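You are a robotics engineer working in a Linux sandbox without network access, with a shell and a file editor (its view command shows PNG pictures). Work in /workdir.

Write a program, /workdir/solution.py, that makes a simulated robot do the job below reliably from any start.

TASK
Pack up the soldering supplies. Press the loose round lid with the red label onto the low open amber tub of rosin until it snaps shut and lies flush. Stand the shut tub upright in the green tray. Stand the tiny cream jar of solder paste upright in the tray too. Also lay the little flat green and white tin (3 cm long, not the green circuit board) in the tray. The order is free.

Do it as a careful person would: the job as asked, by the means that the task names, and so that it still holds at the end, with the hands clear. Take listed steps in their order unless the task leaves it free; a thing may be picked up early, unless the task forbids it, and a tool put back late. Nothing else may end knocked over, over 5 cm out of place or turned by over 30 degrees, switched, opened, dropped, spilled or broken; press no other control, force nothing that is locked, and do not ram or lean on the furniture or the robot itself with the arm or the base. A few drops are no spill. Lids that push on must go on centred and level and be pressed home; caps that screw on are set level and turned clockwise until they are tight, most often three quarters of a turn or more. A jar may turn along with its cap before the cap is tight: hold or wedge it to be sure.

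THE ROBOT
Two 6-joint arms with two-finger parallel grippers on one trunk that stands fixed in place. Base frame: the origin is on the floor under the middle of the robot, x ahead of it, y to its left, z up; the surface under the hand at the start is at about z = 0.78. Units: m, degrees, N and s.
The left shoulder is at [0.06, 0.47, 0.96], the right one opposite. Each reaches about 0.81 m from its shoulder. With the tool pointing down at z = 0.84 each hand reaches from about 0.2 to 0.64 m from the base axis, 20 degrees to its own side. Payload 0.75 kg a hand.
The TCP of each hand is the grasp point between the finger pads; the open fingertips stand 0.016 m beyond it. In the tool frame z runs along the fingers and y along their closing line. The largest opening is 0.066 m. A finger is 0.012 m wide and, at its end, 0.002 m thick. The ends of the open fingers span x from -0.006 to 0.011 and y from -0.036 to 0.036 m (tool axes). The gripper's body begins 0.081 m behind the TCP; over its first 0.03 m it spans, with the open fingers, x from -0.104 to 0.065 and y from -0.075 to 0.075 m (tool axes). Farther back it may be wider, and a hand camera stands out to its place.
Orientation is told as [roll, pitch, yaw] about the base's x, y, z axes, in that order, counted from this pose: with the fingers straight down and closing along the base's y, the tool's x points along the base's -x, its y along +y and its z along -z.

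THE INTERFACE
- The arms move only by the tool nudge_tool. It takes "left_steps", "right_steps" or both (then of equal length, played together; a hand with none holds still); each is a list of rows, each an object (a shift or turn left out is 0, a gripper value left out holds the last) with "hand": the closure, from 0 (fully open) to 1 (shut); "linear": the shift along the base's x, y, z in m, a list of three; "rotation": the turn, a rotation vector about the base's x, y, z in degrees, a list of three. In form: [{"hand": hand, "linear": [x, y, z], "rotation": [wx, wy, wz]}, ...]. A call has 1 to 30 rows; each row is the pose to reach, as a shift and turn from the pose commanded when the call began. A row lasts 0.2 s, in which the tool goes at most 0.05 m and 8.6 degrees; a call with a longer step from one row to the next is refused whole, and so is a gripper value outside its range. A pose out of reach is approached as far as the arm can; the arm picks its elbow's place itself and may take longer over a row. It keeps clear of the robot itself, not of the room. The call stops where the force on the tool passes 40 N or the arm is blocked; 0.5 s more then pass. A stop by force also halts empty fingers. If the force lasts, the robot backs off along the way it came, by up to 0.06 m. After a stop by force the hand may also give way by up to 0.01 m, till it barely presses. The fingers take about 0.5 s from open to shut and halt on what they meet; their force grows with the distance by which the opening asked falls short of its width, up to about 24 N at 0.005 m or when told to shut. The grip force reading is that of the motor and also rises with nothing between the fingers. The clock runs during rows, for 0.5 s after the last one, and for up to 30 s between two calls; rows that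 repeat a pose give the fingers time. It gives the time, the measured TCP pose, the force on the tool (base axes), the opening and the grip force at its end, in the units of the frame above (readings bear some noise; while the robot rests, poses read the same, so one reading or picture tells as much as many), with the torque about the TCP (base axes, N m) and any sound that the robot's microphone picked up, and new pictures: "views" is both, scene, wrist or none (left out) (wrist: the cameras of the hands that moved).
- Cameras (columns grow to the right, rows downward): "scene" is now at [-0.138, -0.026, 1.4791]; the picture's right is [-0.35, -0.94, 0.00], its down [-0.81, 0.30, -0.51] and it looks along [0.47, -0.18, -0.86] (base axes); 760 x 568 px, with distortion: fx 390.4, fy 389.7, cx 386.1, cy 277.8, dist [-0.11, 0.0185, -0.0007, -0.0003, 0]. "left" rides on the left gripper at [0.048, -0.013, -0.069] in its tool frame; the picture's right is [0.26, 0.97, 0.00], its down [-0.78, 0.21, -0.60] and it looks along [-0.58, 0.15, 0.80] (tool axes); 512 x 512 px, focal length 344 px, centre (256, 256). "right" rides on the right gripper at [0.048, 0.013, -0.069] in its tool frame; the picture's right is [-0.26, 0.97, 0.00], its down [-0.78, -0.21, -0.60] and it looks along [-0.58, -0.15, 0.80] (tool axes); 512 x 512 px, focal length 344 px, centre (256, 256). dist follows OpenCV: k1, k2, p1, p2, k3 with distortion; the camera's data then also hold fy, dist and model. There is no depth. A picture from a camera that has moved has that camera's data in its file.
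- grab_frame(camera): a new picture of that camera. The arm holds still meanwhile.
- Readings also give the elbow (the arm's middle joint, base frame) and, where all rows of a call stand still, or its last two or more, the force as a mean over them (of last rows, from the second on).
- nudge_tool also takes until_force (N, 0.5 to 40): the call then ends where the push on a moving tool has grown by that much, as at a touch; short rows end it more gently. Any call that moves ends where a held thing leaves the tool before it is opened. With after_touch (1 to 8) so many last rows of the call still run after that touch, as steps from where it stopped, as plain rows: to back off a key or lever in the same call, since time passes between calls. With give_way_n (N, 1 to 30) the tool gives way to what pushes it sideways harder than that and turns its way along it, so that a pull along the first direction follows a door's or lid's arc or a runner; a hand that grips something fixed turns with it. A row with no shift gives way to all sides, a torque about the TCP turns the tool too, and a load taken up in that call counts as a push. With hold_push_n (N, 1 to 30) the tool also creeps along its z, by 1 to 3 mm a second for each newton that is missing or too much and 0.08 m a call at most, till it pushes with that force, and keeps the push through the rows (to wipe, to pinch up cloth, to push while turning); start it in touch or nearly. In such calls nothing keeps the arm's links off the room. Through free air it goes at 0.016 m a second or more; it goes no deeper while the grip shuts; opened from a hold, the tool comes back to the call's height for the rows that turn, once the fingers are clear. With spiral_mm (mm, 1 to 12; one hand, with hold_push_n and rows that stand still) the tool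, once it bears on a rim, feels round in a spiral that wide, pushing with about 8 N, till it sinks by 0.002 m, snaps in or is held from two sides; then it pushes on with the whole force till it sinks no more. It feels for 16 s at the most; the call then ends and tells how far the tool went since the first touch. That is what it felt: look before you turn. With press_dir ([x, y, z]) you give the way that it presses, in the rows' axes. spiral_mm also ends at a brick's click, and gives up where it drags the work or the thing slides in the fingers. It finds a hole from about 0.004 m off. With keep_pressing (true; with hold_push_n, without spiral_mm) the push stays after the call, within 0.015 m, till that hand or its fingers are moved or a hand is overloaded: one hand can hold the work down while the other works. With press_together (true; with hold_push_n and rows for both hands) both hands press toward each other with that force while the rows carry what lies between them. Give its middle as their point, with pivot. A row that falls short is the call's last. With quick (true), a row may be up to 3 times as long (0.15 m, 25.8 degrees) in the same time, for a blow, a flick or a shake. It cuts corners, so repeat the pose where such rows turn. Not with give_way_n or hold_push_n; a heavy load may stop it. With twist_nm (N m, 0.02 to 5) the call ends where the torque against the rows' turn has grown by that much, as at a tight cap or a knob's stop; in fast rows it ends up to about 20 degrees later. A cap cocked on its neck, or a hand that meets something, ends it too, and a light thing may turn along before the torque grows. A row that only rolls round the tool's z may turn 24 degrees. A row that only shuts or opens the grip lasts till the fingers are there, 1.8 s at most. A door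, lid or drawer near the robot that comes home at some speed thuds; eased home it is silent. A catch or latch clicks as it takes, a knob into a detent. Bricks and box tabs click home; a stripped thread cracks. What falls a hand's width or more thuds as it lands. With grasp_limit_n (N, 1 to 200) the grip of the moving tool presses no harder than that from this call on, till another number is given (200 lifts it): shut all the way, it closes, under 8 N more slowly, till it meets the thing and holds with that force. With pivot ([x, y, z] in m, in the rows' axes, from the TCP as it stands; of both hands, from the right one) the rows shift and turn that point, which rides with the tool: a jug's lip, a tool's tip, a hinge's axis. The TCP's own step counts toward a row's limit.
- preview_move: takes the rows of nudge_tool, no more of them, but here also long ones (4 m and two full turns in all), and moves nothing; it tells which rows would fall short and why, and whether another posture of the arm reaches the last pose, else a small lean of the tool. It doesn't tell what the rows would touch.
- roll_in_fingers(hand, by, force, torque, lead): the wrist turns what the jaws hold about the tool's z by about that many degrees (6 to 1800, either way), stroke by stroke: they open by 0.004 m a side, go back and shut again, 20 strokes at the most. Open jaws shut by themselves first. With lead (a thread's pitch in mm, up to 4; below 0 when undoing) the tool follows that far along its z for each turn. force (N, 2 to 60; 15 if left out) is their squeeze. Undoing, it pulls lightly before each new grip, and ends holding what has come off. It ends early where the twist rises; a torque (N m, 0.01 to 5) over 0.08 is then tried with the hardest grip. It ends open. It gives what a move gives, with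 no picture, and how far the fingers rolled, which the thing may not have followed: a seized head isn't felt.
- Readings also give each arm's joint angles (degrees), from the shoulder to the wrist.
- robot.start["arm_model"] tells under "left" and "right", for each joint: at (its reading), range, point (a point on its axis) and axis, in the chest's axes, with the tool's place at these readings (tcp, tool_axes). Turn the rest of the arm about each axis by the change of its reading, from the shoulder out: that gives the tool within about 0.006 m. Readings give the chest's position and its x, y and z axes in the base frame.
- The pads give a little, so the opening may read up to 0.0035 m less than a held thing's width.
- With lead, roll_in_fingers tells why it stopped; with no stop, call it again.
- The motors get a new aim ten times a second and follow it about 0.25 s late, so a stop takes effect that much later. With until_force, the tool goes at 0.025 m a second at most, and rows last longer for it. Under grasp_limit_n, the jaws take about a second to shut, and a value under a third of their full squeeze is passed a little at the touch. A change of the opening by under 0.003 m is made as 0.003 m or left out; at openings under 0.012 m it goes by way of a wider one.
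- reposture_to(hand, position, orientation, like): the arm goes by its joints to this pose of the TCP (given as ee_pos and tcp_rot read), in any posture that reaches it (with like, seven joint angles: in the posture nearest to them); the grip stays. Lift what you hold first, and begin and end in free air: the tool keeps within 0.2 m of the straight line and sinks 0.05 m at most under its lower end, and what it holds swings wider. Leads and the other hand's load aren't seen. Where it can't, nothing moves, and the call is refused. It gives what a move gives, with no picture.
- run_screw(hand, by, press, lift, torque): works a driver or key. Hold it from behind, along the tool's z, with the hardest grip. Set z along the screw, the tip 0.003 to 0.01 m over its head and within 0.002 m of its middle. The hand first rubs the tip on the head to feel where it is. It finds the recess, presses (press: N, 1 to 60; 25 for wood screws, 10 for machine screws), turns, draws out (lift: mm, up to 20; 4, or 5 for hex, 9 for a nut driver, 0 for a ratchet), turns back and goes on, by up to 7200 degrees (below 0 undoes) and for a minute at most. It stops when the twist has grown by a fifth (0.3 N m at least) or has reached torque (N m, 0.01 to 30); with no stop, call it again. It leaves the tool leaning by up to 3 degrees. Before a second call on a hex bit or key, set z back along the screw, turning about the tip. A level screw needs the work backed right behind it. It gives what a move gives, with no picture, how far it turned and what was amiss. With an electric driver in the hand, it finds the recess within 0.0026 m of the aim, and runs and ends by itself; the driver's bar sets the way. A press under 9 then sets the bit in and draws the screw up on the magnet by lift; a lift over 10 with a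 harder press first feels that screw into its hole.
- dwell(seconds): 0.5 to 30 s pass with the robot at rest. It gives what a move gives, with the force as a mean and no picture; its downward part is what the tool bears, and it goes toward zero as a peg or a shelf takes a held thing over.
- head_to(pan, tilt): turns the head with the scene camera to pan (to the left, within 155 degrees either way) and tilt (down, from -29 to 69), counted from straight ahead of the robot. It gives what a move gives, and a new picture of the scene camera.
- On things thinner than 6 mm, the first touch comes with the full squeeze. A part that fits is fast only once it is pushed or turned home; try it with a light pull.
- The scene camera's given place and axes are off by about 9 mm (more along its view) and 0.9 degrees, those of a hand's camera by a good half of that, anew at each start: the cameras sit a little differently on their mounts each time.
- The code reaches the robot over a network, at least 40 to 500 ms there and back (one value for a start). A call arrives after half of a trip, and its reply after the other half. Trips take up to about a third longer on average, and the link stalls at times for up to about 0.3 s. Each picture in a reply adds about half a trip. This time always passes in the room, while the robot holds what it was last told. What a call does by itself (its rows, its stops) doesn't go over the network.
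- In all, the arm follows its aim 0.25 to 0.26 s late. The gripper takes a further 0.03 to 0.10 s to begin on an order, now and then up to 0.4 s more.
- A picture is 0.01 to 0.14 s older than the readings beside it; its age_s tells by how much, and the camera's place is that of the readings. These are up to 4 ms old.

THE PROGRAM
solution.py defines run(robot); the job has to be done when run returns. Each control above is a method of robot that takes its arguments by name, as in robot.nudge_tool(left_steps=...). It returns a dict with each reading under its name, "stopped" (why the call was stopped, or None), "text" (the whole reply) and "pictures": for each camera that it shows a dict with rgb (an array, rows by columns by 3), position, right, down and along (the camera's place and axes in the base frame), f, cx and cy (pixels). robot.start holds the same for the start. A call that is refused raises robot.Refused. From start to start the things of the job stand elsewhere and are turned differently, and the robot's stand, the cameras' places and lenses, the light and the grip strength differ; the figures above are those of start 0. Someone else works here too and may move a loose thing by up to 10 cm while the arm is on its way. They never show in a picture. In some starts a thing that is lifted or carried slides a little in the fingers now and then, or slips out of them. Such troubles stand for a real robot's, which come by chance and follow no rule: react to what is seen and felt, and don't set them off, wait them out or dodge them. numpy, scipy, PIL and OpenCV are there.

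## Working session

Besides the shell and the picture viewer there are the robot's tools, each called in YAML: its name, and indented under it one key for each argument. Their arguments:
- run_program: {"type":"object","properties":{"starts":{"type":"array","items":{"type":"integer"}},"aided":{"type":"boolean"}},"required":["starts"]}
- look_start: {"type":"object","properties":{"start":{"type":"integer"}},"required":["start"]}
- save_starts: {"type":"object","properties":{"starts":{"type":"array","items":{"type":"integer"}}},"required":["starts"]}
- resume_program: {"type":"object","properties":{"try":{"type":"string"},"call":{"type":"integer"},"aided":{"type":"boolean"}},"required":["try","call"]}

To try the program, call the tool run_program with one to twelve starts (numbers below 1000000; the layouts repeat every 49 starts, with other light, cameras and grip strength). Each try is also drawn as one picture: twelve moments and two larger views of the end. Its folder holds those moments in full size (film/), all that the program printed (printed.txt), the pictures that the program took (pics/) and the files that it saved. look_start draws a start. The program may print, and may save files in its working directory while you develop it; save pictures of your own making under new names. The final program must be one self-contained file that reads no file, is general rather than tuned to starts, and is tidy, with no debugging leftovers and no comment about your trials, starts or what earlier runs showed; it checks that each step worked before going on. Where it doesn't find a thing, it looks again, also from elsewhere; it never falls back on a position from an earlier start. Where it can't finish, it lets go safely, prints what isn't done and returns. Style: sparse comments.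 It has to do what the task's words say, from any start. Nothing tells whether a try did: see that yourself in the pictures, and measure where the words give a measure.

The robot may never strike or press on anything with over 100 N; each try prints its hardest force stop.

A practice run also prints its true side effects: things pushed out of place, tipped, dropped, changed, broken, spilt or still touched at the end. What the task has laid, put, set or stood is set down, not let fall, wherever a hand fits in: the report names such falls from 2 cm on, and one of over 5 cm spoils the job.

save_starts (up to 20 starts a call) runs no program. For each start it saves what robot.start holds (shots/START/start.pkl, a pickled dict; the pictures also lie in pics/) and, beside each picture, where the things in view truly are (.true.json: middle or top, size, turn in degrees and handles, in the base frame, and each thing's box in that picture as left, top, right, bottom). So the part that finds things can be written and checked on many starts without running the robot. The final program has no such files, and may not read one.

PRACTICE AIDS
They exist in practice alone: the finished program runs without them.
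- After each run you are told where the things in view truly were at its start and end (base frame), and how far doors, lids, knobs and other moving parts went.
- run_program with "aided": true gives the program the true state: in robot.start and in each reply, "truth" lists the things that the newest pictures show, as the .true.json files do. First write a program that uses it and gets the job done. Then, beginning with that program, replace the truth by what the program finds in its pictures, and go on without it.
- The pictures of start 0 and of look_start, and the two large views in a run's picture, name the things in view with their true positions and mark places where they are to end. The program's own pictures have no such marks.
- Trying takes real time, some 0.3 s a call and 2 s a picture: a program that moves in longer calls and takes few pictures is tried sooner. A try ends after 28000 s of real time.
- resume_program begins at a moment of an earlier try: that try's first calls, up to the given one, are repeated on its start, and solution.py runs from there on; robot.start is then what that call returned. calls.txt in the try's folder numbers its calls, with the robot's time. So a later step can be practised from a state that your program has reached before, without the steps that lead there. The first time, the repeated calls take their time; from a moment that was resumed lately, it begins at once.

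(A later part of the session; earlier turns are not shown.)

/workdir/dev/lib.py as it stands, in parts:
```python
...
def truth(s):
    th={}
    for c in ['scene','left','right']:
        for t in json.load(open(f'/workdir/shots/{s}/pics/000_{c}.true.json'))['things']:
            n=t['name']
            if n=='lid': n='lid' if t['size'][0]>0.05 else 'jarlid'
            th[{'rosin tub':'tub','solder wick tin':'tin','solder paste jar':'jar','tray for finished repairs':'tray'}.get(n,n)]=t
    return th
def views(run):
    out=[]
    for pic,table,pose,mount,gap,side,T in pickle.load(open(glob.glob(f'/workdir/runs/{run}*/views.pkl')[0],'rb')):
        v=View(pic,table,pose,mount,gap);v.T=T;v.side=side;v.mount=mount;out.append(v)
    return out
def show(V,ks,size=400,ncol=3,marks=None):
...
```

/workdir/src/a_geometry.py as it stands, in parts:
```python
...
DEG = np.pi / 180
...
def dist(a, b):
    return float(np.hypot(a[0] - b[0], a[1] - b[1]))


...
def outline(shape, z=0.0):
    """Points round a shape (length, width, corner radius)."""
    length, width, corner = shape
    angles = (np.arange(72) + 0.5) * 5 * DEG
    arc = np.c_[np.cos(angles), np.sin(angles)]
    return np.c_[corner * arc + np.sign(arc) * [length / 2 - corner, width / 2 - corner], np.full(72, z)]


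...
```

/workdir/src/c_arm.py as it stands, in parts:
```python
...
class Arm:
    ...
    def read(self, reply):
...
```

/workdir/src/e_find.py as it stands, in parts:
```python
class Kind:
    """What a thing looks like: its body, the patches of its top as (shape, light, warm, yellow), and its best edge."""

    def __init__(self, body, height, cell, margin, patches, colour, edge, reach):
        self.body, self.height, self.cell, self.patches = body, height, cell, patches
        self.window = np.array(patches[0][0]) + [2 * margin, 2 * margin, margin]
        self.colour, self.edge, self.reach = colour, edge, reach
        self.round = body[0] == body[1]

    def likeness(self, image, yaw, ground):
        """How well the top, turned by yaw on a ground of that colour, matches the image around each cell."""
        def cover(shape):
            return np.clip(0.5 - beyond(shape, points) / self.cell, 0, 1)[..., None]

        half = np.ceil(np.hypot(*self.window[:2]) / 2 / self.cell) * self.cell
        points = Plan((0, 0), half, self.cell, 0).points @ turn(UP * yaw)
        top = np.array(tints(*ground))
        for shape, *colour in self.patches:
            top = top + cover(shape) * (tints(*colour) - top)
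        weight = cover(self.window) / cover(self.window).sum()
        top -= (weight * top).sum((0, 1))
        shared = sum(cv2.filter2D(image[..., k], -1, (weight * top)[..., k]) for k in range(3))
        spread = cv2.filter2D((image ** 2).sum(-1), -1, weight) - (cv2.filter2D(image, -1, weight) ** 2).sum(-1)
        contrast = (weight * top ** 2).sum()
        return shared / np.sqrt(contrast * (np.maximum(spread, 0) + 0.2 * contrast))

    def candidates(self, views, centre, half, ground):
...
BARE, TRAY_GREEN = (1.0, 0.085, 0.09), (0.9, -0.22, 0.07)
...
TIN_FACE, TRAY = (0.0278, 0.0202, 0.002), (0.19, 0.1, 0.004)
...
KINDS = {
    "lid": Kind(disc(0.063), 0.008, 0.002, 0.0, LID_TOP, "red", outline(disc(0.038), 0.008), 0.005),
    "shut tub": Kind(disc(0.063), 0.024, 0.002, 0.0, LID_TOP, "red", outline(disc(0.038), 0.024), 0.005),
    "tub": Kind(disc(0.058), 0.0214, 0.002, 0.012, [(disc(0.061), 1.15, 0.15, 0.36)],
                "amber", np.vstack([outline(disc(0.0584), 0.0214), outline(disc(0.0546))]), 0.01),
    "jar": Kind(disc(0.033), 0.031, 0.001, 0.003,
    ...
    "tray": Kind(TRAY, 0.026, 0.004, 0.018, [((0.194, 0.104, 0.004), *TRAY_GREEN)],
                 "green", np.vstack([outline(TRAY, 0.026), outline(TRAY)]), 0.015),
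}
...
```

```bash
cd /workdir && cat dev/z_head.py dev/z_run1.py dev/lib.py; echo ------; sed -n '/def run/,$p' src/z_dev.py
```

```text
import pickle, time, traceback
np.set_printoptions(precision=1,suppress=True,linewidth=200,sign=' ')
def names(tr):
    th={}
    for t in tr or []:
        n=t['name']
        if n=='lid': n='lid' if t['size'][0]>0.05 else 'jarlid'
        th[{'rosin tub':'tub','solder wick tin':'tin','solder paste jar':'jar','tray for finished repairs':'tray'}.get(n,n)]=t
    return th
LOG=open('trace.txt','w');VIEWS=[];DEPTH=[0];CALLS=[0]
def log(*a): print(' '*DEPTH[0]+f'[{CALLS[0]}]',*a,file=LOG,flush=True)
def fmt(x):
    if isinstance(x,Thing): return f'<{x.name} {x.p*1000} yaw {x.yaw/DEG:.0f} lean {x.lean/DEG:.1f}>'
    if isinstance(x,Arm): return x.side
    if isinstance(x,View): return f'view{x.k}'
    if isinstance(x,np.ndarray) and x.shape==(3,3): return f'R(h{np.arctan2(-x[1,0],-x[0,0])/DEG:.0f},t{np.arccos(min(1,-x[2,2]))/DEG:.0f})'
    if isinstance(x,np.ndarray): return str(x*1000)
    if isinstance(x,(tuple,list)): return '('+','.join(fmt(y) for y in x[:6])+')'
    if isinstance(x,float): return f'{x:.4g}'
    return str(x)[:40]
def traced(cls,name,enter=False,args=True):
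    f=getattr(cls,name)
    def g(self,*a,**k):
        head=f"{name}({', '.join(fmt(x) for x in a) if args else ''}{k or ''})"
        if enter: log(head)
        DEPTH[0]+=1;c=CALLS[0]
        try: r=f(self,*a,**k)
        except Trouble as e: DEPTH[0]-=1;log(head,'TROUBLE',e);raise
        DEPTH[0]-=1
        if cls is Arm:
            extra=f' err {self.error(a[0],a[1])*1000}' if name in('move','settle') else f' p {self.p*1000} gap {self.gap}'
            log(head,r,f'n={CALLS[0]-c}',extra,'F',np.round(self.reply[self.side+'_ft_force']))
        elif not enter or r is not None: log(head,'->',fmt(r))
        return r
    setattr(cls,name,g)
for n in ('pick','ferry','set_down','hand_over','pack','seat_lid','press','shut','look_over','look_in_tray','calibrate'): traced(Job,n,True)
for n in ('find','grasp_for'): traced(Job,n)
traced(Job,'place_for',args=False);traced(Thing,'measured')
for n in ('move','settle','set_gap'): traced(Arm,n)
_send=Arm.send
def send(self,aims,hand=None,**o):
    CALLS[0]+=1
    try: return _send(self,aims,hand,**o)
    finally:
        r=self.reply
        if r['stopped'] or r.get('heard'): log('!!',r['stopped'],r.get('heard'),self.p*1000,self.gap)
        if hand==1: log('grip',self.gap,self.p*1000)
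Arm.send=send
_view=Arm.view
def view(self,table):
    v=_view(self,table);v.k=len(VIEWS);pic=dict(self.reply['pictures'][self.side])
    VIEWS.append((pic,table,(v.c,v.R),self.mount,self.gap,self.side,names(self.reply.get('truth'))));return v
Arm.view=view
_cand=Kind.candidates
def cand(self,*a):
    for c in _cand(self,*a): log('cand',fmt(c));yield c
Kind.candidates=cand
def run(robot):
    try:
        job=Job(robot);job.swerve=0;job.vacated=[]
        job.calibrate();print('table',job.table);job.look_over()
        job.vacated=[(t.p,t.kind.body[1]/2+0.02) for t in job.things.values() if t.name!='tray']
        job.pack('jar');job.pack('tin');job.shut();job.pack('shut tub');print(job.look_in_tray())
    except Exception: print(traceback.format_exc()[-700:])
    finally: pickle.dump(VIEWS,open('views.pkl','wb'))
import glob,sys,pickle,time,json
for _f in sorted(glob.glob('/workdir/src/[a-y]_*.py')): exec(compile(open(_f).read(),_f,'exec'))
np.set_printoptions(precision=2,suppress=True,linewidth=200,sign=' ')
def truth(s):
    th={}
    for c in ['scene','left','right']:
        for t in json.load(open(f'/workdir/shots/{s}/pics/000_{c}.true.json'))['things']:
            n=t['name']
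            if n=='lid': n='lid' if t['size'][0]>0.05 else 'jarlid'
            th[{'rosin tub':'tub','solder wick tin':'tin','solder paste jar':'jar','tray for finished repairs':'tray'}.get(n,n)]=t
    return th
def views(run):
    out=[]
    for pic,table,pose,mount,gap,side,T in pickle.load(open(glob.glob(f'/workdir/runs/{run}*/views.pkl')[0],'rb')):
        v=View(pic,table,pose,mount,gap);v.T=T;v.side=side;v.mount=mount;out.append(v)
    return out
def show(V,ks,size=400,ncol=3,marks=None):
    ims=[]
    for k in ks:
        im=V[k].rgb.copy()
        for pts in (marks or {}).get(k,[]):
            for x,y in V[k].project(pts): cv2.circle(im,(int(round(x)),int(round(y))),1,(0,255,255),-1)
        im=cv2.resize(im,(size,size),interpolation=cv2.INTER_AREA);cv2.putText(im,str(k),(4,size-6),0,0.6,(255,255,0),2);ims.append(im)
    while len(ims)%ncol: ims.append(ims[0]*0)
    cv2.imwrite('/tmp/a.png',np.vstack([np.hstack(ims[i:i+ncol]) for i in range(0,len(ims),ncol)])[...,::-1])
------
def run(robot):
    try:
        job=Job(robot);job.swerve=0;job.vacated=[]
        job.calibrate();job.look_over()
        arm=job.arms[0];job.pick(arm,'lid');rng=np.random.default_rng(0);home=job.things['tub'].p
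        for k in range(36):
            tub=job.things['tub']
            mode=k%3;yaw=rng.uniform(-18,18)*DEG
            R=facing(arm.outward(tub.p)+yaw);R=turn(np.cross(R@arm.load.R[:,2],UP))@R
            aside=-0.015*R[:,0]*[1,1,0]-0.02*arm.sign*R[:,1]
            job.ferry(arm,at(tub.p,tub.top)+aside-R@arm.load.p,R)
            old=tub.p;tub,agree=tub.measured(job.look_past_load(arm));job.note(tub)
            lean=np.degrees(np.arcsin(arm.load.R[0,2]));T=names(arm.reply['truth'])
            print(f'   moved {(tub.p-old)[:2]*1000} agree {agree:.2f} lean {lean:.1f} load {arm.load.p*1000}',file=OUT)
            R=turn(np.cross(R@arm.load.R[:,2],UP))@R;arm.heard=''
            out=np.cross(R[:,1],UP);c=CALLS[0]
            def pose(ahead,up,tilt=0):
                Q=turn(-tilt*DEG*R[:,1])@R
                return at(tub.p,tub.top+up/1000)+ahead/1000*out-Q@arm.load.p,Q
            if mode==0:
                arm.move(*pose(0,8),0.008);arm.go(*pose(0,2.5),[0.0005,0.0005,0.001],0.003);arm.move(*pose(0,-5.5),0.002)
            else:
                tilt=(6,9)[mode-1]
                arm.move(*pose(-3,12,tilt),0.008);arm.go(*pose(-3,2+tilt/2,tilt),[0.001,0.0006,0.001],0.003)
                keys=np.array([[-3,2+tilt/2,tilt],[-3,0.5,tilt],[2,0,tilt],[4,-3,tilt/3],[5,-5.5,0]])
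                rows=[pose(*[np.interp(t,range(5),keys[:,i]) for i in range(3)]) for t in np.arange(1,17)/4]
                arm.send(arm.path(rows))
            e=arm.error(*pose(0,0));arm.hold(2)
            T=names(arm.reply.get('truth'))
            print(k,'mode',mode,f'yaw {yaw/DEG:.0f}','err',e*1000,f'depth {(tub.top-arm.carried().p[2])*1000:.1f}',CALLS[0]-c,arm.heard,end=' ',file=OUT)
            job.look_past_load(arm);h=arm.carried();T=names(arm.reply.get('truth'))
            print(f'seen depth {(tub.top-h.p[2])*1000:.1f} lean {h.lean/DEG:.1f}','rel yaw',(T['lid']['yaw']-T['tub']['yaw'])%36 if 'tub' in T else '?',file=OUT,flush=True)
            if 'snap' in arm.heard: break
            job.note(Thing('tub',at(h.p,job.table),np.eye(3)))
            if tub.top-h.p[2]>0.003 and dist(h.p,home)>0.008:
                arm.move(at(home,h.p[2]+0.001)-arm.R@arm.load.p,arm.R,0.003);job.note(Thing('tub',at(arm.carried().p,job.table),np.eye(3)))
    except Exception: print(traceback.format_exc()[-700:])
OUT=open('rig.txt','w')
```

View /workdir/start0/pics/000_scene.png

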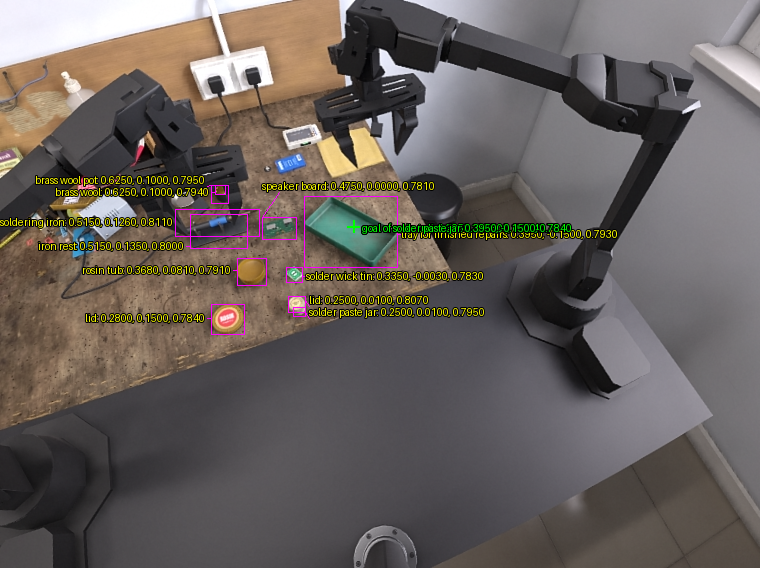

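```bash
cd /workdir && ls runs runs/014* | head -60 && cat runs/014*/printed.txt && grep -v cand runs/014*/trace.txt | cut -c1-170 | head -150
```

```text
runs:
003_start0
004_start0
004_start2
005_start0
006_start0
007_start0
008_start23
008_start6
009_start14
009_start23
009_start29
010_start17
011_start17
012_start66
013_start17
014_start17
015_start24

runs/014_start17:
calls.txt
film
film.png
pics
printed.txt
solution.py
trace.txt
views.pkl
table 0.7807555889531075
['jar', 'tin', 'shut tub']
[0] calibrate()
 [1] move([ 330. -420. 1000.], R(h10,t0)) None n=1  err [-1.9  0.1  4.5] F [ 12.   3.   3.]
 [2] move([  260.   150.  1000.], R(h-8,t5)) None n=1  err [-0.7  0.9  2.9] F [ 10. -13.   4.]
 [4] move([ 360.  170.  940.], R(h-80,t0)) None n=1  err [-0.6 -0.2 -5.3] F [-11.   9.  -1.]
 [6] move([ 420.  130.  910.], R(h-38,t25)) None n=1  err [-3.  -0.1 -3.9] F [ 4. -2.  6.]
 [8] move([ 330.   50.  950.], R(h-27,t18)) None n=1  err [ 0.9 -2.5 -4.2] F [-8. 20. -4.]
 [10] move([ 300.  120.  900.], R(h-56,t16)) None n=1  err [-1.3 -0.8  2.8] F [ 1. -3.  4.]
 [12] move([ 240.  100.  980.], R(h-79,t0)) None n=1  err [ -0.5   0.4 -12.6] F [  8. -15.   1.]
 [14] move([ 330.  240.  920.], R(h-20,t10)) None n=1  err [-3.5  0.1  0.2] F [ 1. -1.  6.]
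 [16] move([  330.   420.  1000.], R(h-10,t0)) None n=1  err [-0.  -1.4 -8. ] F [11. -2.  0.]
 [17] move([ 260. -150. 1000.], R(h8,t5)) None n=1  err [ 1.3 -0.9 -5.9] F [ -8. -12.  -5.]
 [19] move([ 360. -170.  940.], R(h80,t0)) None n=1  err [-0.6  0.2 -1.7] F [-11. -10.  -1.]
 [21] move([ 420. -130.  910.], R(h38,t25)) None n=1  err [-2.4 -0.2 -3.6] F [ 1.  1.  7.]
 [23] move([330. -50. 950.], R(h27,t18)) None n=1  err [ 1.6 -0.5  1.4] F [ -8. -18.  -3.]
 [25] move([ 300. -120.  900.], R(h56,t16)) None n=1  err [-3.   1.3  1.5] F [-1.  0.  4.]
 [27] move([ 240. -100.  980.], R(h79,t0)) None n=1  err [  0.2  -1.3 -14.9] F [  8.  16.   1.]
 [29] move([ 330. -240.  920.], R(h20,t10)) None n=1  err [-3.2  1.1  1.7] F [ 1.  1.  6.]
[30] look_over()
 [31] move([ 330.  -420.  1000.8], R(h10,t0)) None n=1  err [  1.2   0.6 -10.1] F [ 14.   4.   0.]
 [32] move([  360.    280.   1020.8], R(h-42,t15)) None n=1  err [ 0.6  1.7 -8.1] F [-13.   8.  -5.]
 [34] move([ 400.   140.   980.8], R(h-34,t10)) None n=1  err [-2.6 -2.8 -4.2] F [-17.  16.  -6.]
 [36] move([ 250.   110.   980.8], R(h-52,t10)) None n=1  err [ 1.1  3.2  5.8] F [ 10. -16.   3.]
 [38] move([  330.    420.   1000.8], R(h-10,t0)) None n=1  err [-2.1 -0.8  6.3] F [11. -3.  4.]
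 [39] move([ 360.  -280.  1020.8], R(h42,t15)) None n=1  err [-0.9  1.1 -5.2] F [-11.  -9.  -6.]
 [41] move([ 400.  -140.   980.8], R(h34,t10)) None n=1  err [-0.4  0.8 -4. ] F [-16. -16.  -5.]
 [43] move([ 250.  -110.   980.8], R(h52,t10)) None n=1  err [-2.4 -3.9  1.8] F [ 10.  17.   2.]
  [44] measured(view19) -> (<tray [ 407.9 -150.2  780.8] yaw 80 lean 0.0>,0.8906)
  [44] measured(view19{'free': False}) -> (<tray [ 407.9 -150.2  780.8] yaw 80 lean 0.0>,0.8906)
 [44] find(tray, (view14,view15,view16,view17,view18,view19), [420. -40.], 0.34) -> <tray [ 407.9 -150.2  780.8] yaw 80 lean 0.0>
  [44] measured(view19) -> (<jar [298.  -42.3 780.8] yaw -0 lean 0.0>,1)
  [44] measured(view19{'free': True}) -> (<jar [298.4 -40.7 775.5] yaw -0 lean 2.1>,1)
 [44] find(jar, (view14,view15,view16,view17,view18,view19), [420. -40.], 0.34) -> <jar [298.  -42.3 780.8] yaw -0 lean 0.0>
  [44] measured(view15) -> (<tin [ 459.2   28.3  780.8] yaw 48 lean 0.0>,0.9333)
  [44] measured(view15{'free': True}) -> (<tin [ 462.5   23.8  770. ] yaw 47 lean 5.3>,0.9667)
 [44] find(tin, (view14,view15,view16,view17,view18,view19), [420. -40.], 0.34) -> <tin [ 459.2   28.3  780.8] yaw 48 lean 0.0>
  [44] measured(view15) -> (<lid [ 329.7   97.2  780.8] yaw 0 lean 0.0>,1)
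  [44] measured(view15{'free': True}) -> (<lid [ 329.1   96.6  777.6] yaw 0 lean 0.8>,1)
 [44] find(lid, (view14,view15,view16,view17,view18,view19), [420. -40.], 0.34) -> <lid [ 329.7   97.2  780.8] yaw 0 lean 0.0>
  [44] measured(view16) -> (<tub [ 388.1   12.   780.8] yaw -0 lean 0.0>,0.9889)
  [44] measured(view16{'free': True}) -> (<tub [ 389.6   11.2  778.1] yaw 0 lean 3.9>,1)
 [44] find(tub, (view14,view15,view16,view17,view18,view19), [420. -40.], 0.34) -> <tub [ 388.1   12.   780.8] yaw -0 lean 0.0>
[44] pack(jar)
 [44] pick(right, jar)
  [45] set_gap(0.066) None n=1  p [ 251.  -114.6  983.1] gap 0.066 F [ 7. 12. -0.]
  [45] grasp_for(right, <jar [298.  -42.3 780.8] yaw -0 lean 0.0>) -> (R(h61,t0),0.047)
  [46] move([299.6 -39.4 892. ], R(h61,t0)) None n=1  err [-1.8  2.4 -2.6] F [ -9. -14.   1.]
   [47] measured(view20) -> (<jar [297.7 -42.2 780.8] yaw 0 lean 0.0>,1)
   [47] measured(view20{'free': True}) -> (<jar [297.2 -42.6 783.2] yaw 0 lean 0.1>,1)
  [47] find(jar, (view20), [298.  -42.3 780.8], 0.12) -> <jar [297.7 -42.2 780.8] yaw 0 lean 0.0>
  [47] grasp_for(right, <jar [297.7 -42.2 780.8] yaw 0 lean 0.0>) -> (R(h61,t0),0.047)
  [48] set_gap(0.047) None n=1  p [297.5 -38.8 888.8] gap 0.0469 F [ -6. -10.   2.]
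  [49] move([299.3 -39.3 867. ], R(h61,t0)) None n=1  err [-1.4 -0.3  0.2] F [ 1.  2.  6.]
  [50] move([299.3 -39.3 839. ], R(h61,t0), 0.008) None n=1  err [-0.8 -0.7 -1.4] F [ 1.  2.  6.]
  [50] settle([299.3 -39.3 839. ], R(h61,t0), 0.003) True n=0  err [-0.8 -0.7 -1.4] F [ 1.  2.  6.]
   [51] measured(view21) -> (<jar [297.4 -42.4 780.8] yaw 0 lean 0.0>,1)
   [51] measured(view21{'free': True}) -> (<jar [296.6 -43.2 783.2] yaw -0 lean 0.2>,1)
  [51] find(jar, (view21), [297.7 -42.2 780.8], 0.05) -> <jar [297.4 -42.4 780.8] yaw 0 lean 0.0>
  [52] move([299.  -39.5 831. ], R(h61,t0), 0.004) None n=1  err [-0.9 -0.1  0.1] F [-2. -3.  4.]
  [52] settle([299.  -39.5 831. ], R(h61,t0), (0.0012,0.001,0.0015)) True n=0  err [-0.9 -0.1  0.1] F [-2. -3.  4.]
  [53] move([299.  -39.5 808. ], R(h61,t0), 0.003) None n=1  err [-0.1 -0.2  0.9] F [ 2.  2.  5.]
  [54] settle([299.  -39.5 808. ], R(h61,t0), (0.0015,0.002,0.0008), 5) True n=1  err [-0.4  1.2 -0.3] F [ 2.  0.  3.]
  [55] grip 0.0292 [297.8 -39.2 807.7]
 [55] place_for() -> ([ 398.1 -209.6  811.7],R(h61,t0),0.0412)
 [55] ferry(right, [ 398.1 -209.6  811.7], R(h61,t0))
  [56] move([297.8 -39.2 845.7], R(h61,t0), 0.005) None n=1  err [ 1.9  0.4 -1.8] F [  0.   1. -10.]
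  [56] settle([297.8 -39.2 845.7], R(h61,t0), 0.003) True n=0  err [ 1.9  0.4 -1.8] F [  0.   1. -10.]
  [57] move([ 398.1 -209.6  845.7], R(h61,t0), 0.012) None n=1  err [-0.7  2.3  4.9] F [13. 12. -5.]
  [58] settle([ 398.1 -209.6  845.7], R(h61,t0), 0.003) True n=1  err [ 0.6 -0.6  2.4] F [-10.  -9.   2.]
 [58] set_down(right, [ 398.1 -209.6  811.7], R(h61,t0), 0.0412)
  [59] move([ 398.1 -209.6  817.7], R(h61,t0), 0.005) None n=1  err [-3.1  1.4 -1.3] F [ 0. -0.  5.]
  [60] settle([ 398.1 -209.6  817.7], R(h61,t0), 0.002) True n=1  err [ 1.2 -0.4 -0. ] F [-8. -4. -0.]
  [61] move([ 398.1 -209.6  810.7], R(h61,t0), 0.003) None n=1  err [-0.5  0.1  0.7] F [  4.   3.  11.]
  [61] settle([ 398.1 -209.6  810.7], R(h61,t0), (0.004,0.004,0.0015), 2) True n=0  err [-0.5  0.1  0.7] F [  4.   3.  11.]
  [62] set_gap(0.0412) None n=1  p [ 397.4 -210.5  809.5] gap 0.0414 F [-2. -2.  5.]
  [63] move([ 397.4 -210.5  846. ], R(h61,t0), 0.005) None n=1  err [ 1.9 -0.9  0.2] F [  0.   0. -11.]
  [63] settle([ 397.4 -210.5  846. ], R(h61,t0), 0.003) True n=0  err [ 1.9 -0.9  0.2] F [  0.   0. -11.]
  [64] move([ 398.2 -209.4  861. ], R(h61,t0), 0.008) None n=1  err [ 0.  -0.7  0.3] F [  0.   0. -10.]
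   [65] measured(view22) -> (<jar [ 396.4 -212.4  784.8] yaw 0 lean 0.0>,1)
   [65] measured(view22{'free': True}) -> (<jar [ 395.7 -213.2  787.7] yaw -0 lean 0.2>,1)
  [65] find(jar, (view22), [ 396.4 -212.5  784.8], 0.05) -> <jar [ 396.4 -212.4  784.8] yaw 0 lean 0.0>
 [65] set_down(right, [ 398.1 -209.6  811.7], R(h61,t0), 0.0412) -> <jar [ 396.4 -212.4  784.8] yaw 0 lean 0.0>
[65] pack(tin)
 [65] hand_over(tin)
  [65] pick(left, tin)
   [66] move([ 399.  -209.4  870.8], R(h61,t0), 0.005) None n=1  err [ 0.9 -0.2  0.5] F [ 0. -1. -9.]
   [66] settle([ 399.  -209.4  870.8], R(h61,t0), 0.003) True n=0  err [ 0.9 -0.2  0.5] F [ 0. -1. -9.]
   [67] move([ 330.  -420.  1000.8], R(h10,t0)) None n=1  err [ 1.7  4.4  6.5] F [ 12.   4.   2.]
   [68] set_gap(0.066) None n=1  p [  326.5   421.   1007.9] gap 0.066 F [ 3. -0.  0.]
   [68] grasp_for(left, <tin [ 459.2   28.3  780.8] yaw 48 lean 0.0>) -> (R(h-42,t16),0.043)
   [69] move([ 443.6   42.6  868.9], R(h-42,t16)) None n=1  err [ -0.9   0.8 -16.5] F [-14.  16.   0.]
    [70] measured(view23) -> (<tin [ 459.    28.6  780.8] yaw 48 lean 0.0>,0.9667)
    [70] measured(view23{'free': True}) -> (<tin [ 459.8   28.   778.8] yaw 48 lean 1.8>,0.9)
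   [70] find(tin, (view23), [ 459.2   28.3  780.8], 0.12) -> <tin [ 459.    28.6  780.8] yaw 48 lean 0.0>
   [70] grasp_for(left, <tin [ 459.    28.6  780.8] yaw 48 lean 0.0>) -> (R(h-42,t16),0.043)
   [71] set_gap(0.043) None n=1  p [ 444.    42.1  851.6] gap 0.043 F [-15.  16.  -0.]
   [72] move([ 448.6   38.   843.9], R(h-42,t16)) None n=1  err [-2.6  0.1 -0.6] F [ 4. -3.  6.]
   [73] move([ 454.5   32.6  815.9], R(h-42,t16), 0.008) None n=1  err [-1.1  0.6 -1.4] F [-15.  14.   2.]
   [73] settle([ 454.5   32.6  815.9], R(h-42,t16), 0.003) True n=0  err [-1.1  0.6 -1.4] F [-15.  14.   2.]
    [74] measured(view24) -> (<tin [ 459.4   28.2  780.8] yaw 48 lean 0.0>,1)
    [74] measured(view24{'free': True}) -> (<tin [ 459.4   28.2  780.4] yaw 48 lean 1.2>,0.9556)
   [74] find(tin, (view24), [ 459.    28.6  780.8], 0.05) -> <tin [ 459.4   28.2  780.8] yaw 48 lean 0.0>
   [75] move([ 456.7   30.7  807.9], R(h-42,t16), 0.004) None n=1  err [-0.1  0.3  0. ] F [-15.  17.   1.]
   [75] settle([ 456.7   30.7  807.9], R(h-42,t16), (0.0012,0.001,0.0015)) True n=0  err [-0.1  0.3  0. ] F [-15.  17.   1.]
   [76] move([ 458.6   28.9  798.7], R(h-42,t16), 0.003) None n=1  err [ 0.1  0.   0.4] F [-14.  15.   4.]
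   [76] settle([ 458.6   28.9  798.7], R(h-42,t16), (0.0015,0.002,0.0008), 5) True n=0  err [ 0.1  0.   0.4] F [-14.  15.   4.]
   [77] grip 0.0283 [ 459.    28.6  799.1]
  [77] place_for() -> ([ 269.8    0.5  799.1],R(h-72,t16),0.0403)
  [77] ferry(left, [ 269.8    0.5  799.1], R(h-72,t16))
   [78] move([ 459.    28.6  832.5], R(h-42,t16), 0.005) None n=1  err [ 1.3 -2.1 -0.2] F [ 1. -1. -8.]
   [78] settle([ 459.    28.6  832.5], R(h-42,t16), 0.003) True n=0  err [ 1.3 -2.1 -0.2] F [ 1. -1. -8.]
   [79] move([ 269.8    0.5  832.5], R(h-72,t16), 0.012) None n=1  err [-0.9  1.9  4.1] F [  9. -17.  -4.]
   [80] settle([ 269.8    0.5  832.5], R(h-72,t16), 0.003) True n=1  err [-0.3 -0.7 -0.1] F [-5. 11.  2.]
  [80] set_down(left, [ 269.8    0.5  799.1], R(h-72,t16), 0.0403)
   [81] move([ 269.8    0.5  805.1], R(h-72,t16), 0.005) None n=1  err [-2.8 -0.6  0.6] F [ 3. -3.  5.]
   [82] settle([ 269.8    0.5  805.1], R(h-72,t16), 0.002) True n=1  err [-0.7 -0.5 -0.1] F [ 0. -2.  4.]
   [83] move([ 269.8    0.5  798.1], R(h-72,t16), 0.003) None n=1  err [ 2.7  0.9  0.6] F [-6. 12.  5.]
   [83] settle([ 269.8    0.5  798.1], R(h-72,t16), (0.004,0.004,0.0015), 2) True n=0  err [ 2.7  0.9  0.6] F [-6. 12.  5.]
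   [84] set_gap(0.0403) None n=1  p [272.5  -2.  798.8] gap 0.0403 F [-4.  8.  5.]
   [85] move([272.5  -2.  818.9], R(h-72,t17), 0.005) None n=1  err [ 1.  -0.9  1.1] F [-1.  2. -9.]
   [85] settle([272.5  -2.  818.9], R(h-72,t17), 0.003) True n=0  err [ 1.  -0.9  1.1] F [-1.  2. -9.]
   [86] move([ 268.     8.7  834. ], R(h-72,t17), 0.008) None n=1  err [-0.5  1.1  0.6] F [  7. -15.  -6.]
    [87] measured(view25) -> (<tin [271.8  -2.  780.8] yaw 18 lean 0.0>,1)
    [87] measured(view25{'free': True}) -> (<tin [272.3  -2.9 779.1] yaw 18 lean 1.7>,0.9333)
   [87] find(tin, (view25), [271.8  -2.4 780.8], 0.05) -> <tin [271.8  -2.  780.8] yaw 18 lean 0.0>
  [87] set_down(left, [ 269.8    0.5  799.1], R(h-72,t16), 0.0403) -> <tin [271.8  -2.  780.8] yaw 18 lean 0.0>
 [87] pick(right, tin)
  [88] move([ 269.1   10.2  870.8], R(h-72,t17), 0.005) None n=1  err [ 2.1  0.3  0.4] F [-2.  2. -9.]
  [88] settle([ 269.1   10.2  870.8], R(h-72,t17), 0.003) True n=0  err [ 2.1  0.3  0.4] F [-2.  2. -9.]
  [89] move([  330.    420.   1000.8], R(h-10,t0)) None n=1  err [ 1.3 -3.5 10.6] F [-0.  0. -9.]
  [90] set_gap(0.066) None n=1  p [ 328.  -418.3 1008.6] gap 0.066 F [ 1.  1. -2.]
  [90] grasp_for(right, <tin [271.8  -2.  780.8] yaw 18 lean 0.0>) -> (R(h108,t0),0.043)
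  [91] move([ 270.8    1.1  867.2], R(h108,t0)) None n=1  err [ -4.1  -0.7 -13.1] F [ -9. -18.  -0.]
   [92] measured(view26) -> (<tin [271.2  -2.1 780.8] yaw 18 lean 0.0>,1)
   [92] measured(view26{'free': True}) -> (<tin [271.2  -2.1 779.5] yaw 18 lean 3.0>,0.9667)
  [92] find(tin, (view26), [271.8  -2.  780.8], 0.12) -> <tin [271.2  -2.1 780.8] yaw 18 lean 0.0>
  [92] grasp_for(right, <tin [271.2  -2.1 780.8] yaw 18 lean 0.0>) -> (R(h108,t0),0.043)
  [93] set_gap(0.043) None n=1  p [273.3  -1.5 854.1] gap 0.043 F [ -5. -15.   0.]
  [94] move([ 270.2    1.   842.2], R(h108,t0)) None n=1  err [-2.   2.  -1.2] F [ 1.  3.  6.]
  [95] move([ 270.2    1.   814.2], R(h108,t0), 0.008) None n=1  err [-0.4  1.7  1.2] F [ 1.  2.  5.]
  [95] settle([ 270.2    1.   814.2], R(h108,t0), 0.003) True n=0  err [-0.4  1.7  1.2] F [ 1.  2.  5.]
   [96] measured(view27) -> (<tin [271.3  -2.2 780.8] yaw 18 lean 0.0>,1)
   [96] measured(view27{'free': True}) -> (<tin [271.4  -2.3 780.3] yaw 18 lean 2.3>,1)
  [96] find(tin, (view27), [271.2  -2.1 780.8], 0.05) -> <tin [271.3  -2.2 780.8] yaw 18 lean 0.0>
  [97] move([ 270.3    0.9  806.2], R(h108,t0), 0.004) None n=1  err [-1.   1.8 -1.5] F [-2. -4.  4.]
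  [100] settle([ 270.3    0.9  806.2], R(h108,t0), (0.0012,0.001,0.0015)) True n=3  err [ 1.1 -0.5  0.9] F [ -4. -11.  -0.]
  [101] move([ 270.3    0.9  797. ], R(h108,t0), 0.003) None n=1  err [ 0.9 -0.4  1.9] F [ 1.  3.  7.]
  [103] settle([ 270.3    0.9  797. ], R(h108,t0), (0.0015,0.002,0.0008), 5) True n=2  err [-0.5  0.3 -0.4] F [ 3.  8.  4.]
  [104] grip 0.0283 [ 269.7    0.4  796.6]
 [104] place_for() -> ([ 406.1 -165.1  800.6],R(h63,t0),0.0403)
 [104] ferry(right, [ 406.1 -165.1  800.6], R(h63,t0))
```

```bash
cd /workdir && cat > /tmp/t.py <<'E'
exec(open('dev/lib.py').read())
T=truth(0)
for k,t in T.items(): print(k,{a:b for a,b in t.items() if a not in('box','name')})
import collections
D=collections.defaultdict(list)
for s in range(40):
    T=truth(s)
    for a in ('lid','tub','tin','jar'):
        for b in T:
            if b not in (a,'jarlid') and a in T:
                key=[k for k in T[a] if k in('middle','top','position')][0]
                pa=T[a].get('middle',T[a].get('top'));pb=T[b].get('middle',T[b].get('top'))
                D[a,b].append((round(dist(pa,pb),3),s))
for k,v in D.items():
    v.sort()
    if v[0][0]<0.11: print(k,v[:4])
E
python3 /tmp/t.py; grep -n "look_in_tray" -A22 runs/014*/trace.txt | cut -c1-170 | tail -30
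```

```text
tub {'centre': [0.368, 0.081, 0.791], 'size': [0.058, 0.055, 0.022], 'yaw': 105.0, 'tilt': 0, 'foot_top_z': [0.78, 0.802]}
tin {'centre': [0.335, -0.003, 0.783], 'size': [0.029, 0.021, 0.006], 'yaw': -154.0, 'tilt': 0, 'foot_top_z': [0.78, 0.786]}
finished tray {'top': [0.395, -0.15, 0.784], 'size': [0.094, 0.184], 'yaw': -56.0}
jar {'centre': [0.25, 0.01, 0.795], 'size': [0.028, 0.027, 0.029], 'yaw': -90.0, 'tilt': 0, 'foot_top_z': [0.78, 0.809]}
jarlid {'centre': [0.25, 0.01, 0.807], 'size': [0.033, 0.031, 0.009], 'yaw': -90.0, 'tilt': 0, 'foot_top_z': [0.802, 0.811]}
lid {'centre': [0.28, 0.15, 0.784], 'size': [0.064, 0.062, 0.008], 'yaw': -90.0, 'tilt': 0, 'foot_top_z': [0.78, 0.788]}
tray {'centre': [0.395, -0.15, 0.793], 'size': [0.1, 0.19, 0.026], 'yaw': -56.0, 'tilt': 0, 'foot_top_z': [0.78, 0.806]}
soldering iron {'centre': [0.515, 0.126, 0.811], 'size': [0.018, 0.018, 0.19], 'yaw': 0.0, 'tilt': 90, 'foot_top_z': [0.799, 0.823]}
speaker board {'centre': [0.475, 0.0, 0.781], 'size': [0.07, 0.044, 0.002], 'yaw': -90.0, 'tilt': 0, 'foot_top_z': [0.78, 0.782]}
iron rest {'centre': [0.515, 0.135, 0.8], 'size': [0.128, 0.054, 0.04], 'yaw': -90.0, 'tilt': 0, 'foot_top_z': [0.78, 0.82]}
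brass wool {'centre': [0.625, 0.1, 0.794], 'corners': [[0.646, 0.092, 0.796], [0.628, 0.122, 0.797], [0.604, 0.108, 0.796], [0.622, 0.078, 0.797]], 'top_z': 0.804}
brass wool pot {'centre': [0.625, 0.1, 0.795], 'size': [0.056, 0.053, 0.03], 'yaw': -90.0, 'tilt': 0, 'foot_top_z': [0.78, 0.81]}
344:[221] look_in_tray()
345- [222] move([ 419.  -107.2  860.8], R(h34,t0), 0.005) None n=1  err [ 1.4  0.3  1.7] F [ 0.  1. -9.]
346- [222] settle([ 419.  -107.2  860.8], R(h34,t0), 0.003) True n=0  err [ 1.4  0.3  1.7] F [ 0.  1. -9.]
347- [223] move([ 374.3 -158.5  955.6], R(h14,t8)) None n=1  err [ 1.1  0.8  3.1] F [13. 14. -0.]
348- [225] move([ 396.8 -183.   955.6], R(h71,t8)) None n=1  err [ 0.4  1.4 -0.4] F [ 15.  15.   2.]
349-  [226] cand (0.3846,[ 383.9 -222.2  780.8],1.309)
350- [226] find(tray, (view41,view42), [ 407.9 -150.2  780.8], 0.2) -> None
351-  [226] cand (0.756,[ 393.9 -211.2  784.8],0)
352-  [226] measured(view42) -> (<jar [ 394.2 -211.1  784.8] yaw 0 lean 0.0>,1)
353-  [226] measured(view42{'free': True}) -> (<jar [ 393.2 -210.5  785.3] yaw 0 lean 2.2>,1)
354- [226] find(jar, (view41,view42), [ 407.9 -150.2  780.8], 0.12) -> <jar [ 394.2 -211.1  784.8] yaw 0 lean 0.0>
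355-  [226] cand (0.7066,[ 400.9 -167.2  784.8],2.618)
356-  [226] measured(view42) -> (<tin [ 400.5 -166.9  784.8] yaw 153 lean 0.0>,0.8778)
357-  [226] measured(view42{'free': True}) -> (<tin [ 400.9 -165.9  776.3] yaw 153 lean 6.0>,0.8556)
358- [226] find(tin, (view41,view42), [ 407.9 -150.2  780.8], 0.12) -> <tin [ 400.5 -166.9  784.8] yaw 153 lean 0.0>
359-  [226] cand (0.8069,[ 415.9 -110.2  784.8],0)
360-  [226] measured(view41) -> (<shut tub [ 415.5 -109.9  784.8] yaw -0 lean 0.0>,1)
361-  [226] measured(view41{'free': True}) -> (<shut tub [ 415.9 -109.6  783.6] yaw -0 lean 0.2>,1)
362- [226] find(shut tub, (view41,view42), [ 407.9 -150.2  780.8], 0.12) -> <shut tub [ 415.5 -109.9  784.8] yaw -0 lean 0.0>
363:[226] look_in_tray() -> (jar,tin,shut tub)Traceback (most recent call last):
  File "/tmp/t.py", line 11, in <module>
    key=[k for k in T[a] if k in('middle','top','position')][0]
        ~~~~~~~~~~~~~~~~~~~~~~~~~~~~~~~~~~~~~~~~~~~~~~~~~~~~^^^
IndexError: list index out of range
```

```bash
cd /workdir && cat > /tmp/t.py <<'E'
exec(open('dev/lib.py').read())
import collections
D=collections.defaultdict(list)
for s in range(40):
    T=truth(s)
    for a in ('lid','tub','tin','jar'):
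        for b in T:
            if b not in (a,'jarlid','finished tray') and a in T and 'centre' in T[b]:
                D[a,b].append((round(dist(T[a]['centre'],T[b]['centre']),3),s))
for k,v in D.items():
    v.sort()
    if v[0][0]<0.11: print(k,v[:4])
V=views('014');show(V,[41,42,19],400,3)
E
python3 /tmp/t.py
```

```text
('lid', 'tub') [(0.083, 11), (0.085, 7), (0.092, 16), (0.092, 24)]
('lid', 'tin') [(0.069, 31), (0.069, 33), (0.087, 20), (0.089, 27)]
('tub', 'tin') [(0.067, 9), (0.068, 34), (0.069, 3), (0.07, 2)]
('tub', 'jar') [(0.064, 21), (0.068, 1), (0.083, 34), (0.085, 27)]
('tub', 'lid') [(0.083, 11), (0.085, 7), (0.092, 16), (0.092, 24)]
('tub', 'soldering iron') [(0.079, 35), (0.088, 37), (0.09, 36), (0.091, 10)]
('tub', 'speaker board') [(0.083, 31), (0.094, 37), (0.104, 30), (0.114, 22)]
('tub', 'iron rest') [(0.08, 35), (0.088, 36), (0.09, 10), (0.092, 12)]
('tin', 'tub') [(0.067, 9), (0.068, 34), (0.069, 3), (0.07, 2)]
('tin', 'jar') [(0.059, 23), (0.063, 11), (0.067, 37), (0.071, 36)]
('tin', 'lid') [(0.069, 31), (0.069, 33), (0.087, 20), (0.089, 27)]
('tin', 'soldering iron') [(0.102, 1), (0.107, 8), (0.11, 18), (0.112, 7)]
('tin', 'speaker board') [(0.039, 39), (0.052, 5), (0.056, 21), (0.063, 38)]
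('tin', 'iron rest') [(0.107, 1), (0.109, 8), (0.111, 18), (0.115, 7)]
('jar', 'tub') [(0.064, 21), (0.068, 1), (0.083, 34), (0.085, 27)]
('jar', 'tin') [(0.059, 23), (0.063, 11), (0.067, 37), (0.071, 36)]
```

View /tmp/a.png

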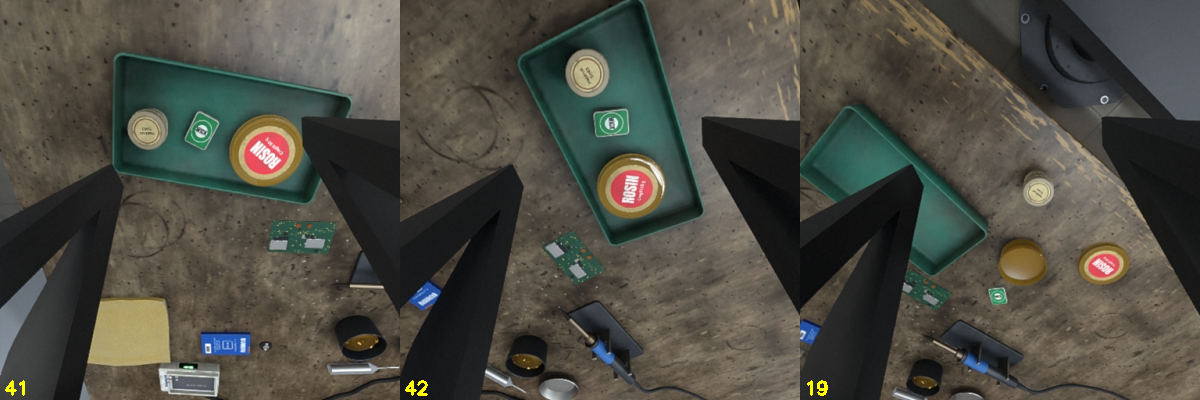

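```bash
cd /workdir && python3 - <<'E'
import re
def sub(path,a,b,n=1):
    s=open(path).read(); assert s.count(a)>=1,(path,a); open(path,'w').write(s.replace(a,b) if n==0 else s.replace(a,b,n))
p='src/e_find.py'
sub(p,'''    """What a thing looks like: its body, the patches of its top as (shape, light, warm, yellow), and its best edge."""

    def __init__(self, body, height, cell, margin, patches, colour, edge, reach):
        self.body, self.height, self.cell, self.patches = body, height, cell, patches
''','''    """What a thing looks like: its body, the patches of its top as (shape, light, warm, yellow), and its best edge."""

    def __init__(self, body, height, cell, margin, patches, colour, edge, reach, hollow=None):
        self.body, self.height, self.cell, self.patches, self.hollow = body, height, cell, patches, hollow
''')
sub(p,'''        weight = cover(self.window) / cover(self.window).sum()
''','''        weight = cover(self.window) - (cover(self.hollow) if self.hollow else 0)
        weight /= weight.sum()
''')
sub(p,'''outline(TRAY)]), 0.015),''','''outline(TRAY)]), 0.015, (0.165, 0.075, 0.004)),''')
E
cat > /tmp/t.py <<'E'
exec(open('dev/lib.py').read())
V=views('014')
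for vs in ([V[41],V[42]],V[14:20]):
    print([(round(float(a),2),b,round(c/DEG)) for a,b,c in KINDS['tray'].candidates(vs,np.array([0.42,-0.1,0.7808]),0.3,BARE)])
E
python3 /tmp/t.py; cat dev/t4.py; ls runs/009* runs/008*
```

```text
[(0.64, array([ 0.4 , -0.15,  0.78]), 75), (0.4, array([ 0.38, -0.23,  0.78]), 75), (0.37, array([ 0.44, -0.2 ,  0.78]), 165), (0.37, array([ 0.35, -0.18,  0.78]), 165)]
[(0.72, array([ 0.4 , -0.15,  0.78]), 75), (0.39, array([ 0.39, -0.2 ,  0.78]), 75), (0.28, array([ 0.42, -0.1 ,  0.78]), 75), (0.27, array([ 0.44, -0.19,  0.78]), 0)]
from lib import *
table,D=pickle.load(open('../runs/009_start14/log.pkl','rb'))
d=[d for d in D if d[1]=='left'][0];mount=d[4];k=KINDS['tub']
R=facing(0);v=View(d[2],table,d[3],mount,0.0605);clear=v.clear.copy()
for h in (0.012,0.03):
  print('h',h,'cols: side offset -60..60')
  for out in (-0.07,-0.05,-0.02,0,0.015,0.025,0.035,0.045):
    row=[]
    for side in np.arange(-0.06,0.061,0.02):
        lid=np.array([0.4+out,side,table+0.0214+h]);p=lid+[0,0,0.0017]-R@FINGERTIPS
        v.c,v.R=p+R@mount[0],R@mount[1];v.clear=clear.copy()
        v.hide(v.project(np.vstack([outline(disc(0.065),0),outline(disc(0.065),0.008)])+lid))
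        pts=k.edge+[0.4,0,table];px=v.project(pts);hull=cv2.convexHull(px.astype(np.float32),returnPoints=False).ravel()
        n=k.edge[hull]*[1,1,0];n/=np.linalg.norm(n,axis=1)[:,None]
        ok=v.sees(pts[hull]+0.002*n)&v.sees(pts[hull]-0.002*n)
        I=n[ok,:2].T@n[ok,:2]/len(hull)
        # bias from a radius error of 1
        b=np.linalg.solve(I+1e-6*np.eye(2),n[ok,:2].sum(0)/len(hull))
        row.append(f'{ok.mean():.2f}/{np.linalg.eigvalsh(I)[0]:.2f}/{np.linalg.norm(b):.1f}')
    print(f'{out:6.3f}',*row)
runs/008_start23:
calls.txt
film
film.png
log.pkl
pics
printed.txt
solution.py

runs/008_start6:
calls.txt
film
film.png
log.pkl
pics
printed.txt
solution.py

runs/009_start14:
calls.txt
film
film.png
log.pkl
pics
printed.txt
solution.py

runs/009_start23:
calls.txt
film
film.png
log.pkl
pics
printed.txt
solution.py

runs/009_start29:
calls.txt
film
film.png
log.pkl
pics
printed.txt
solution.py
```

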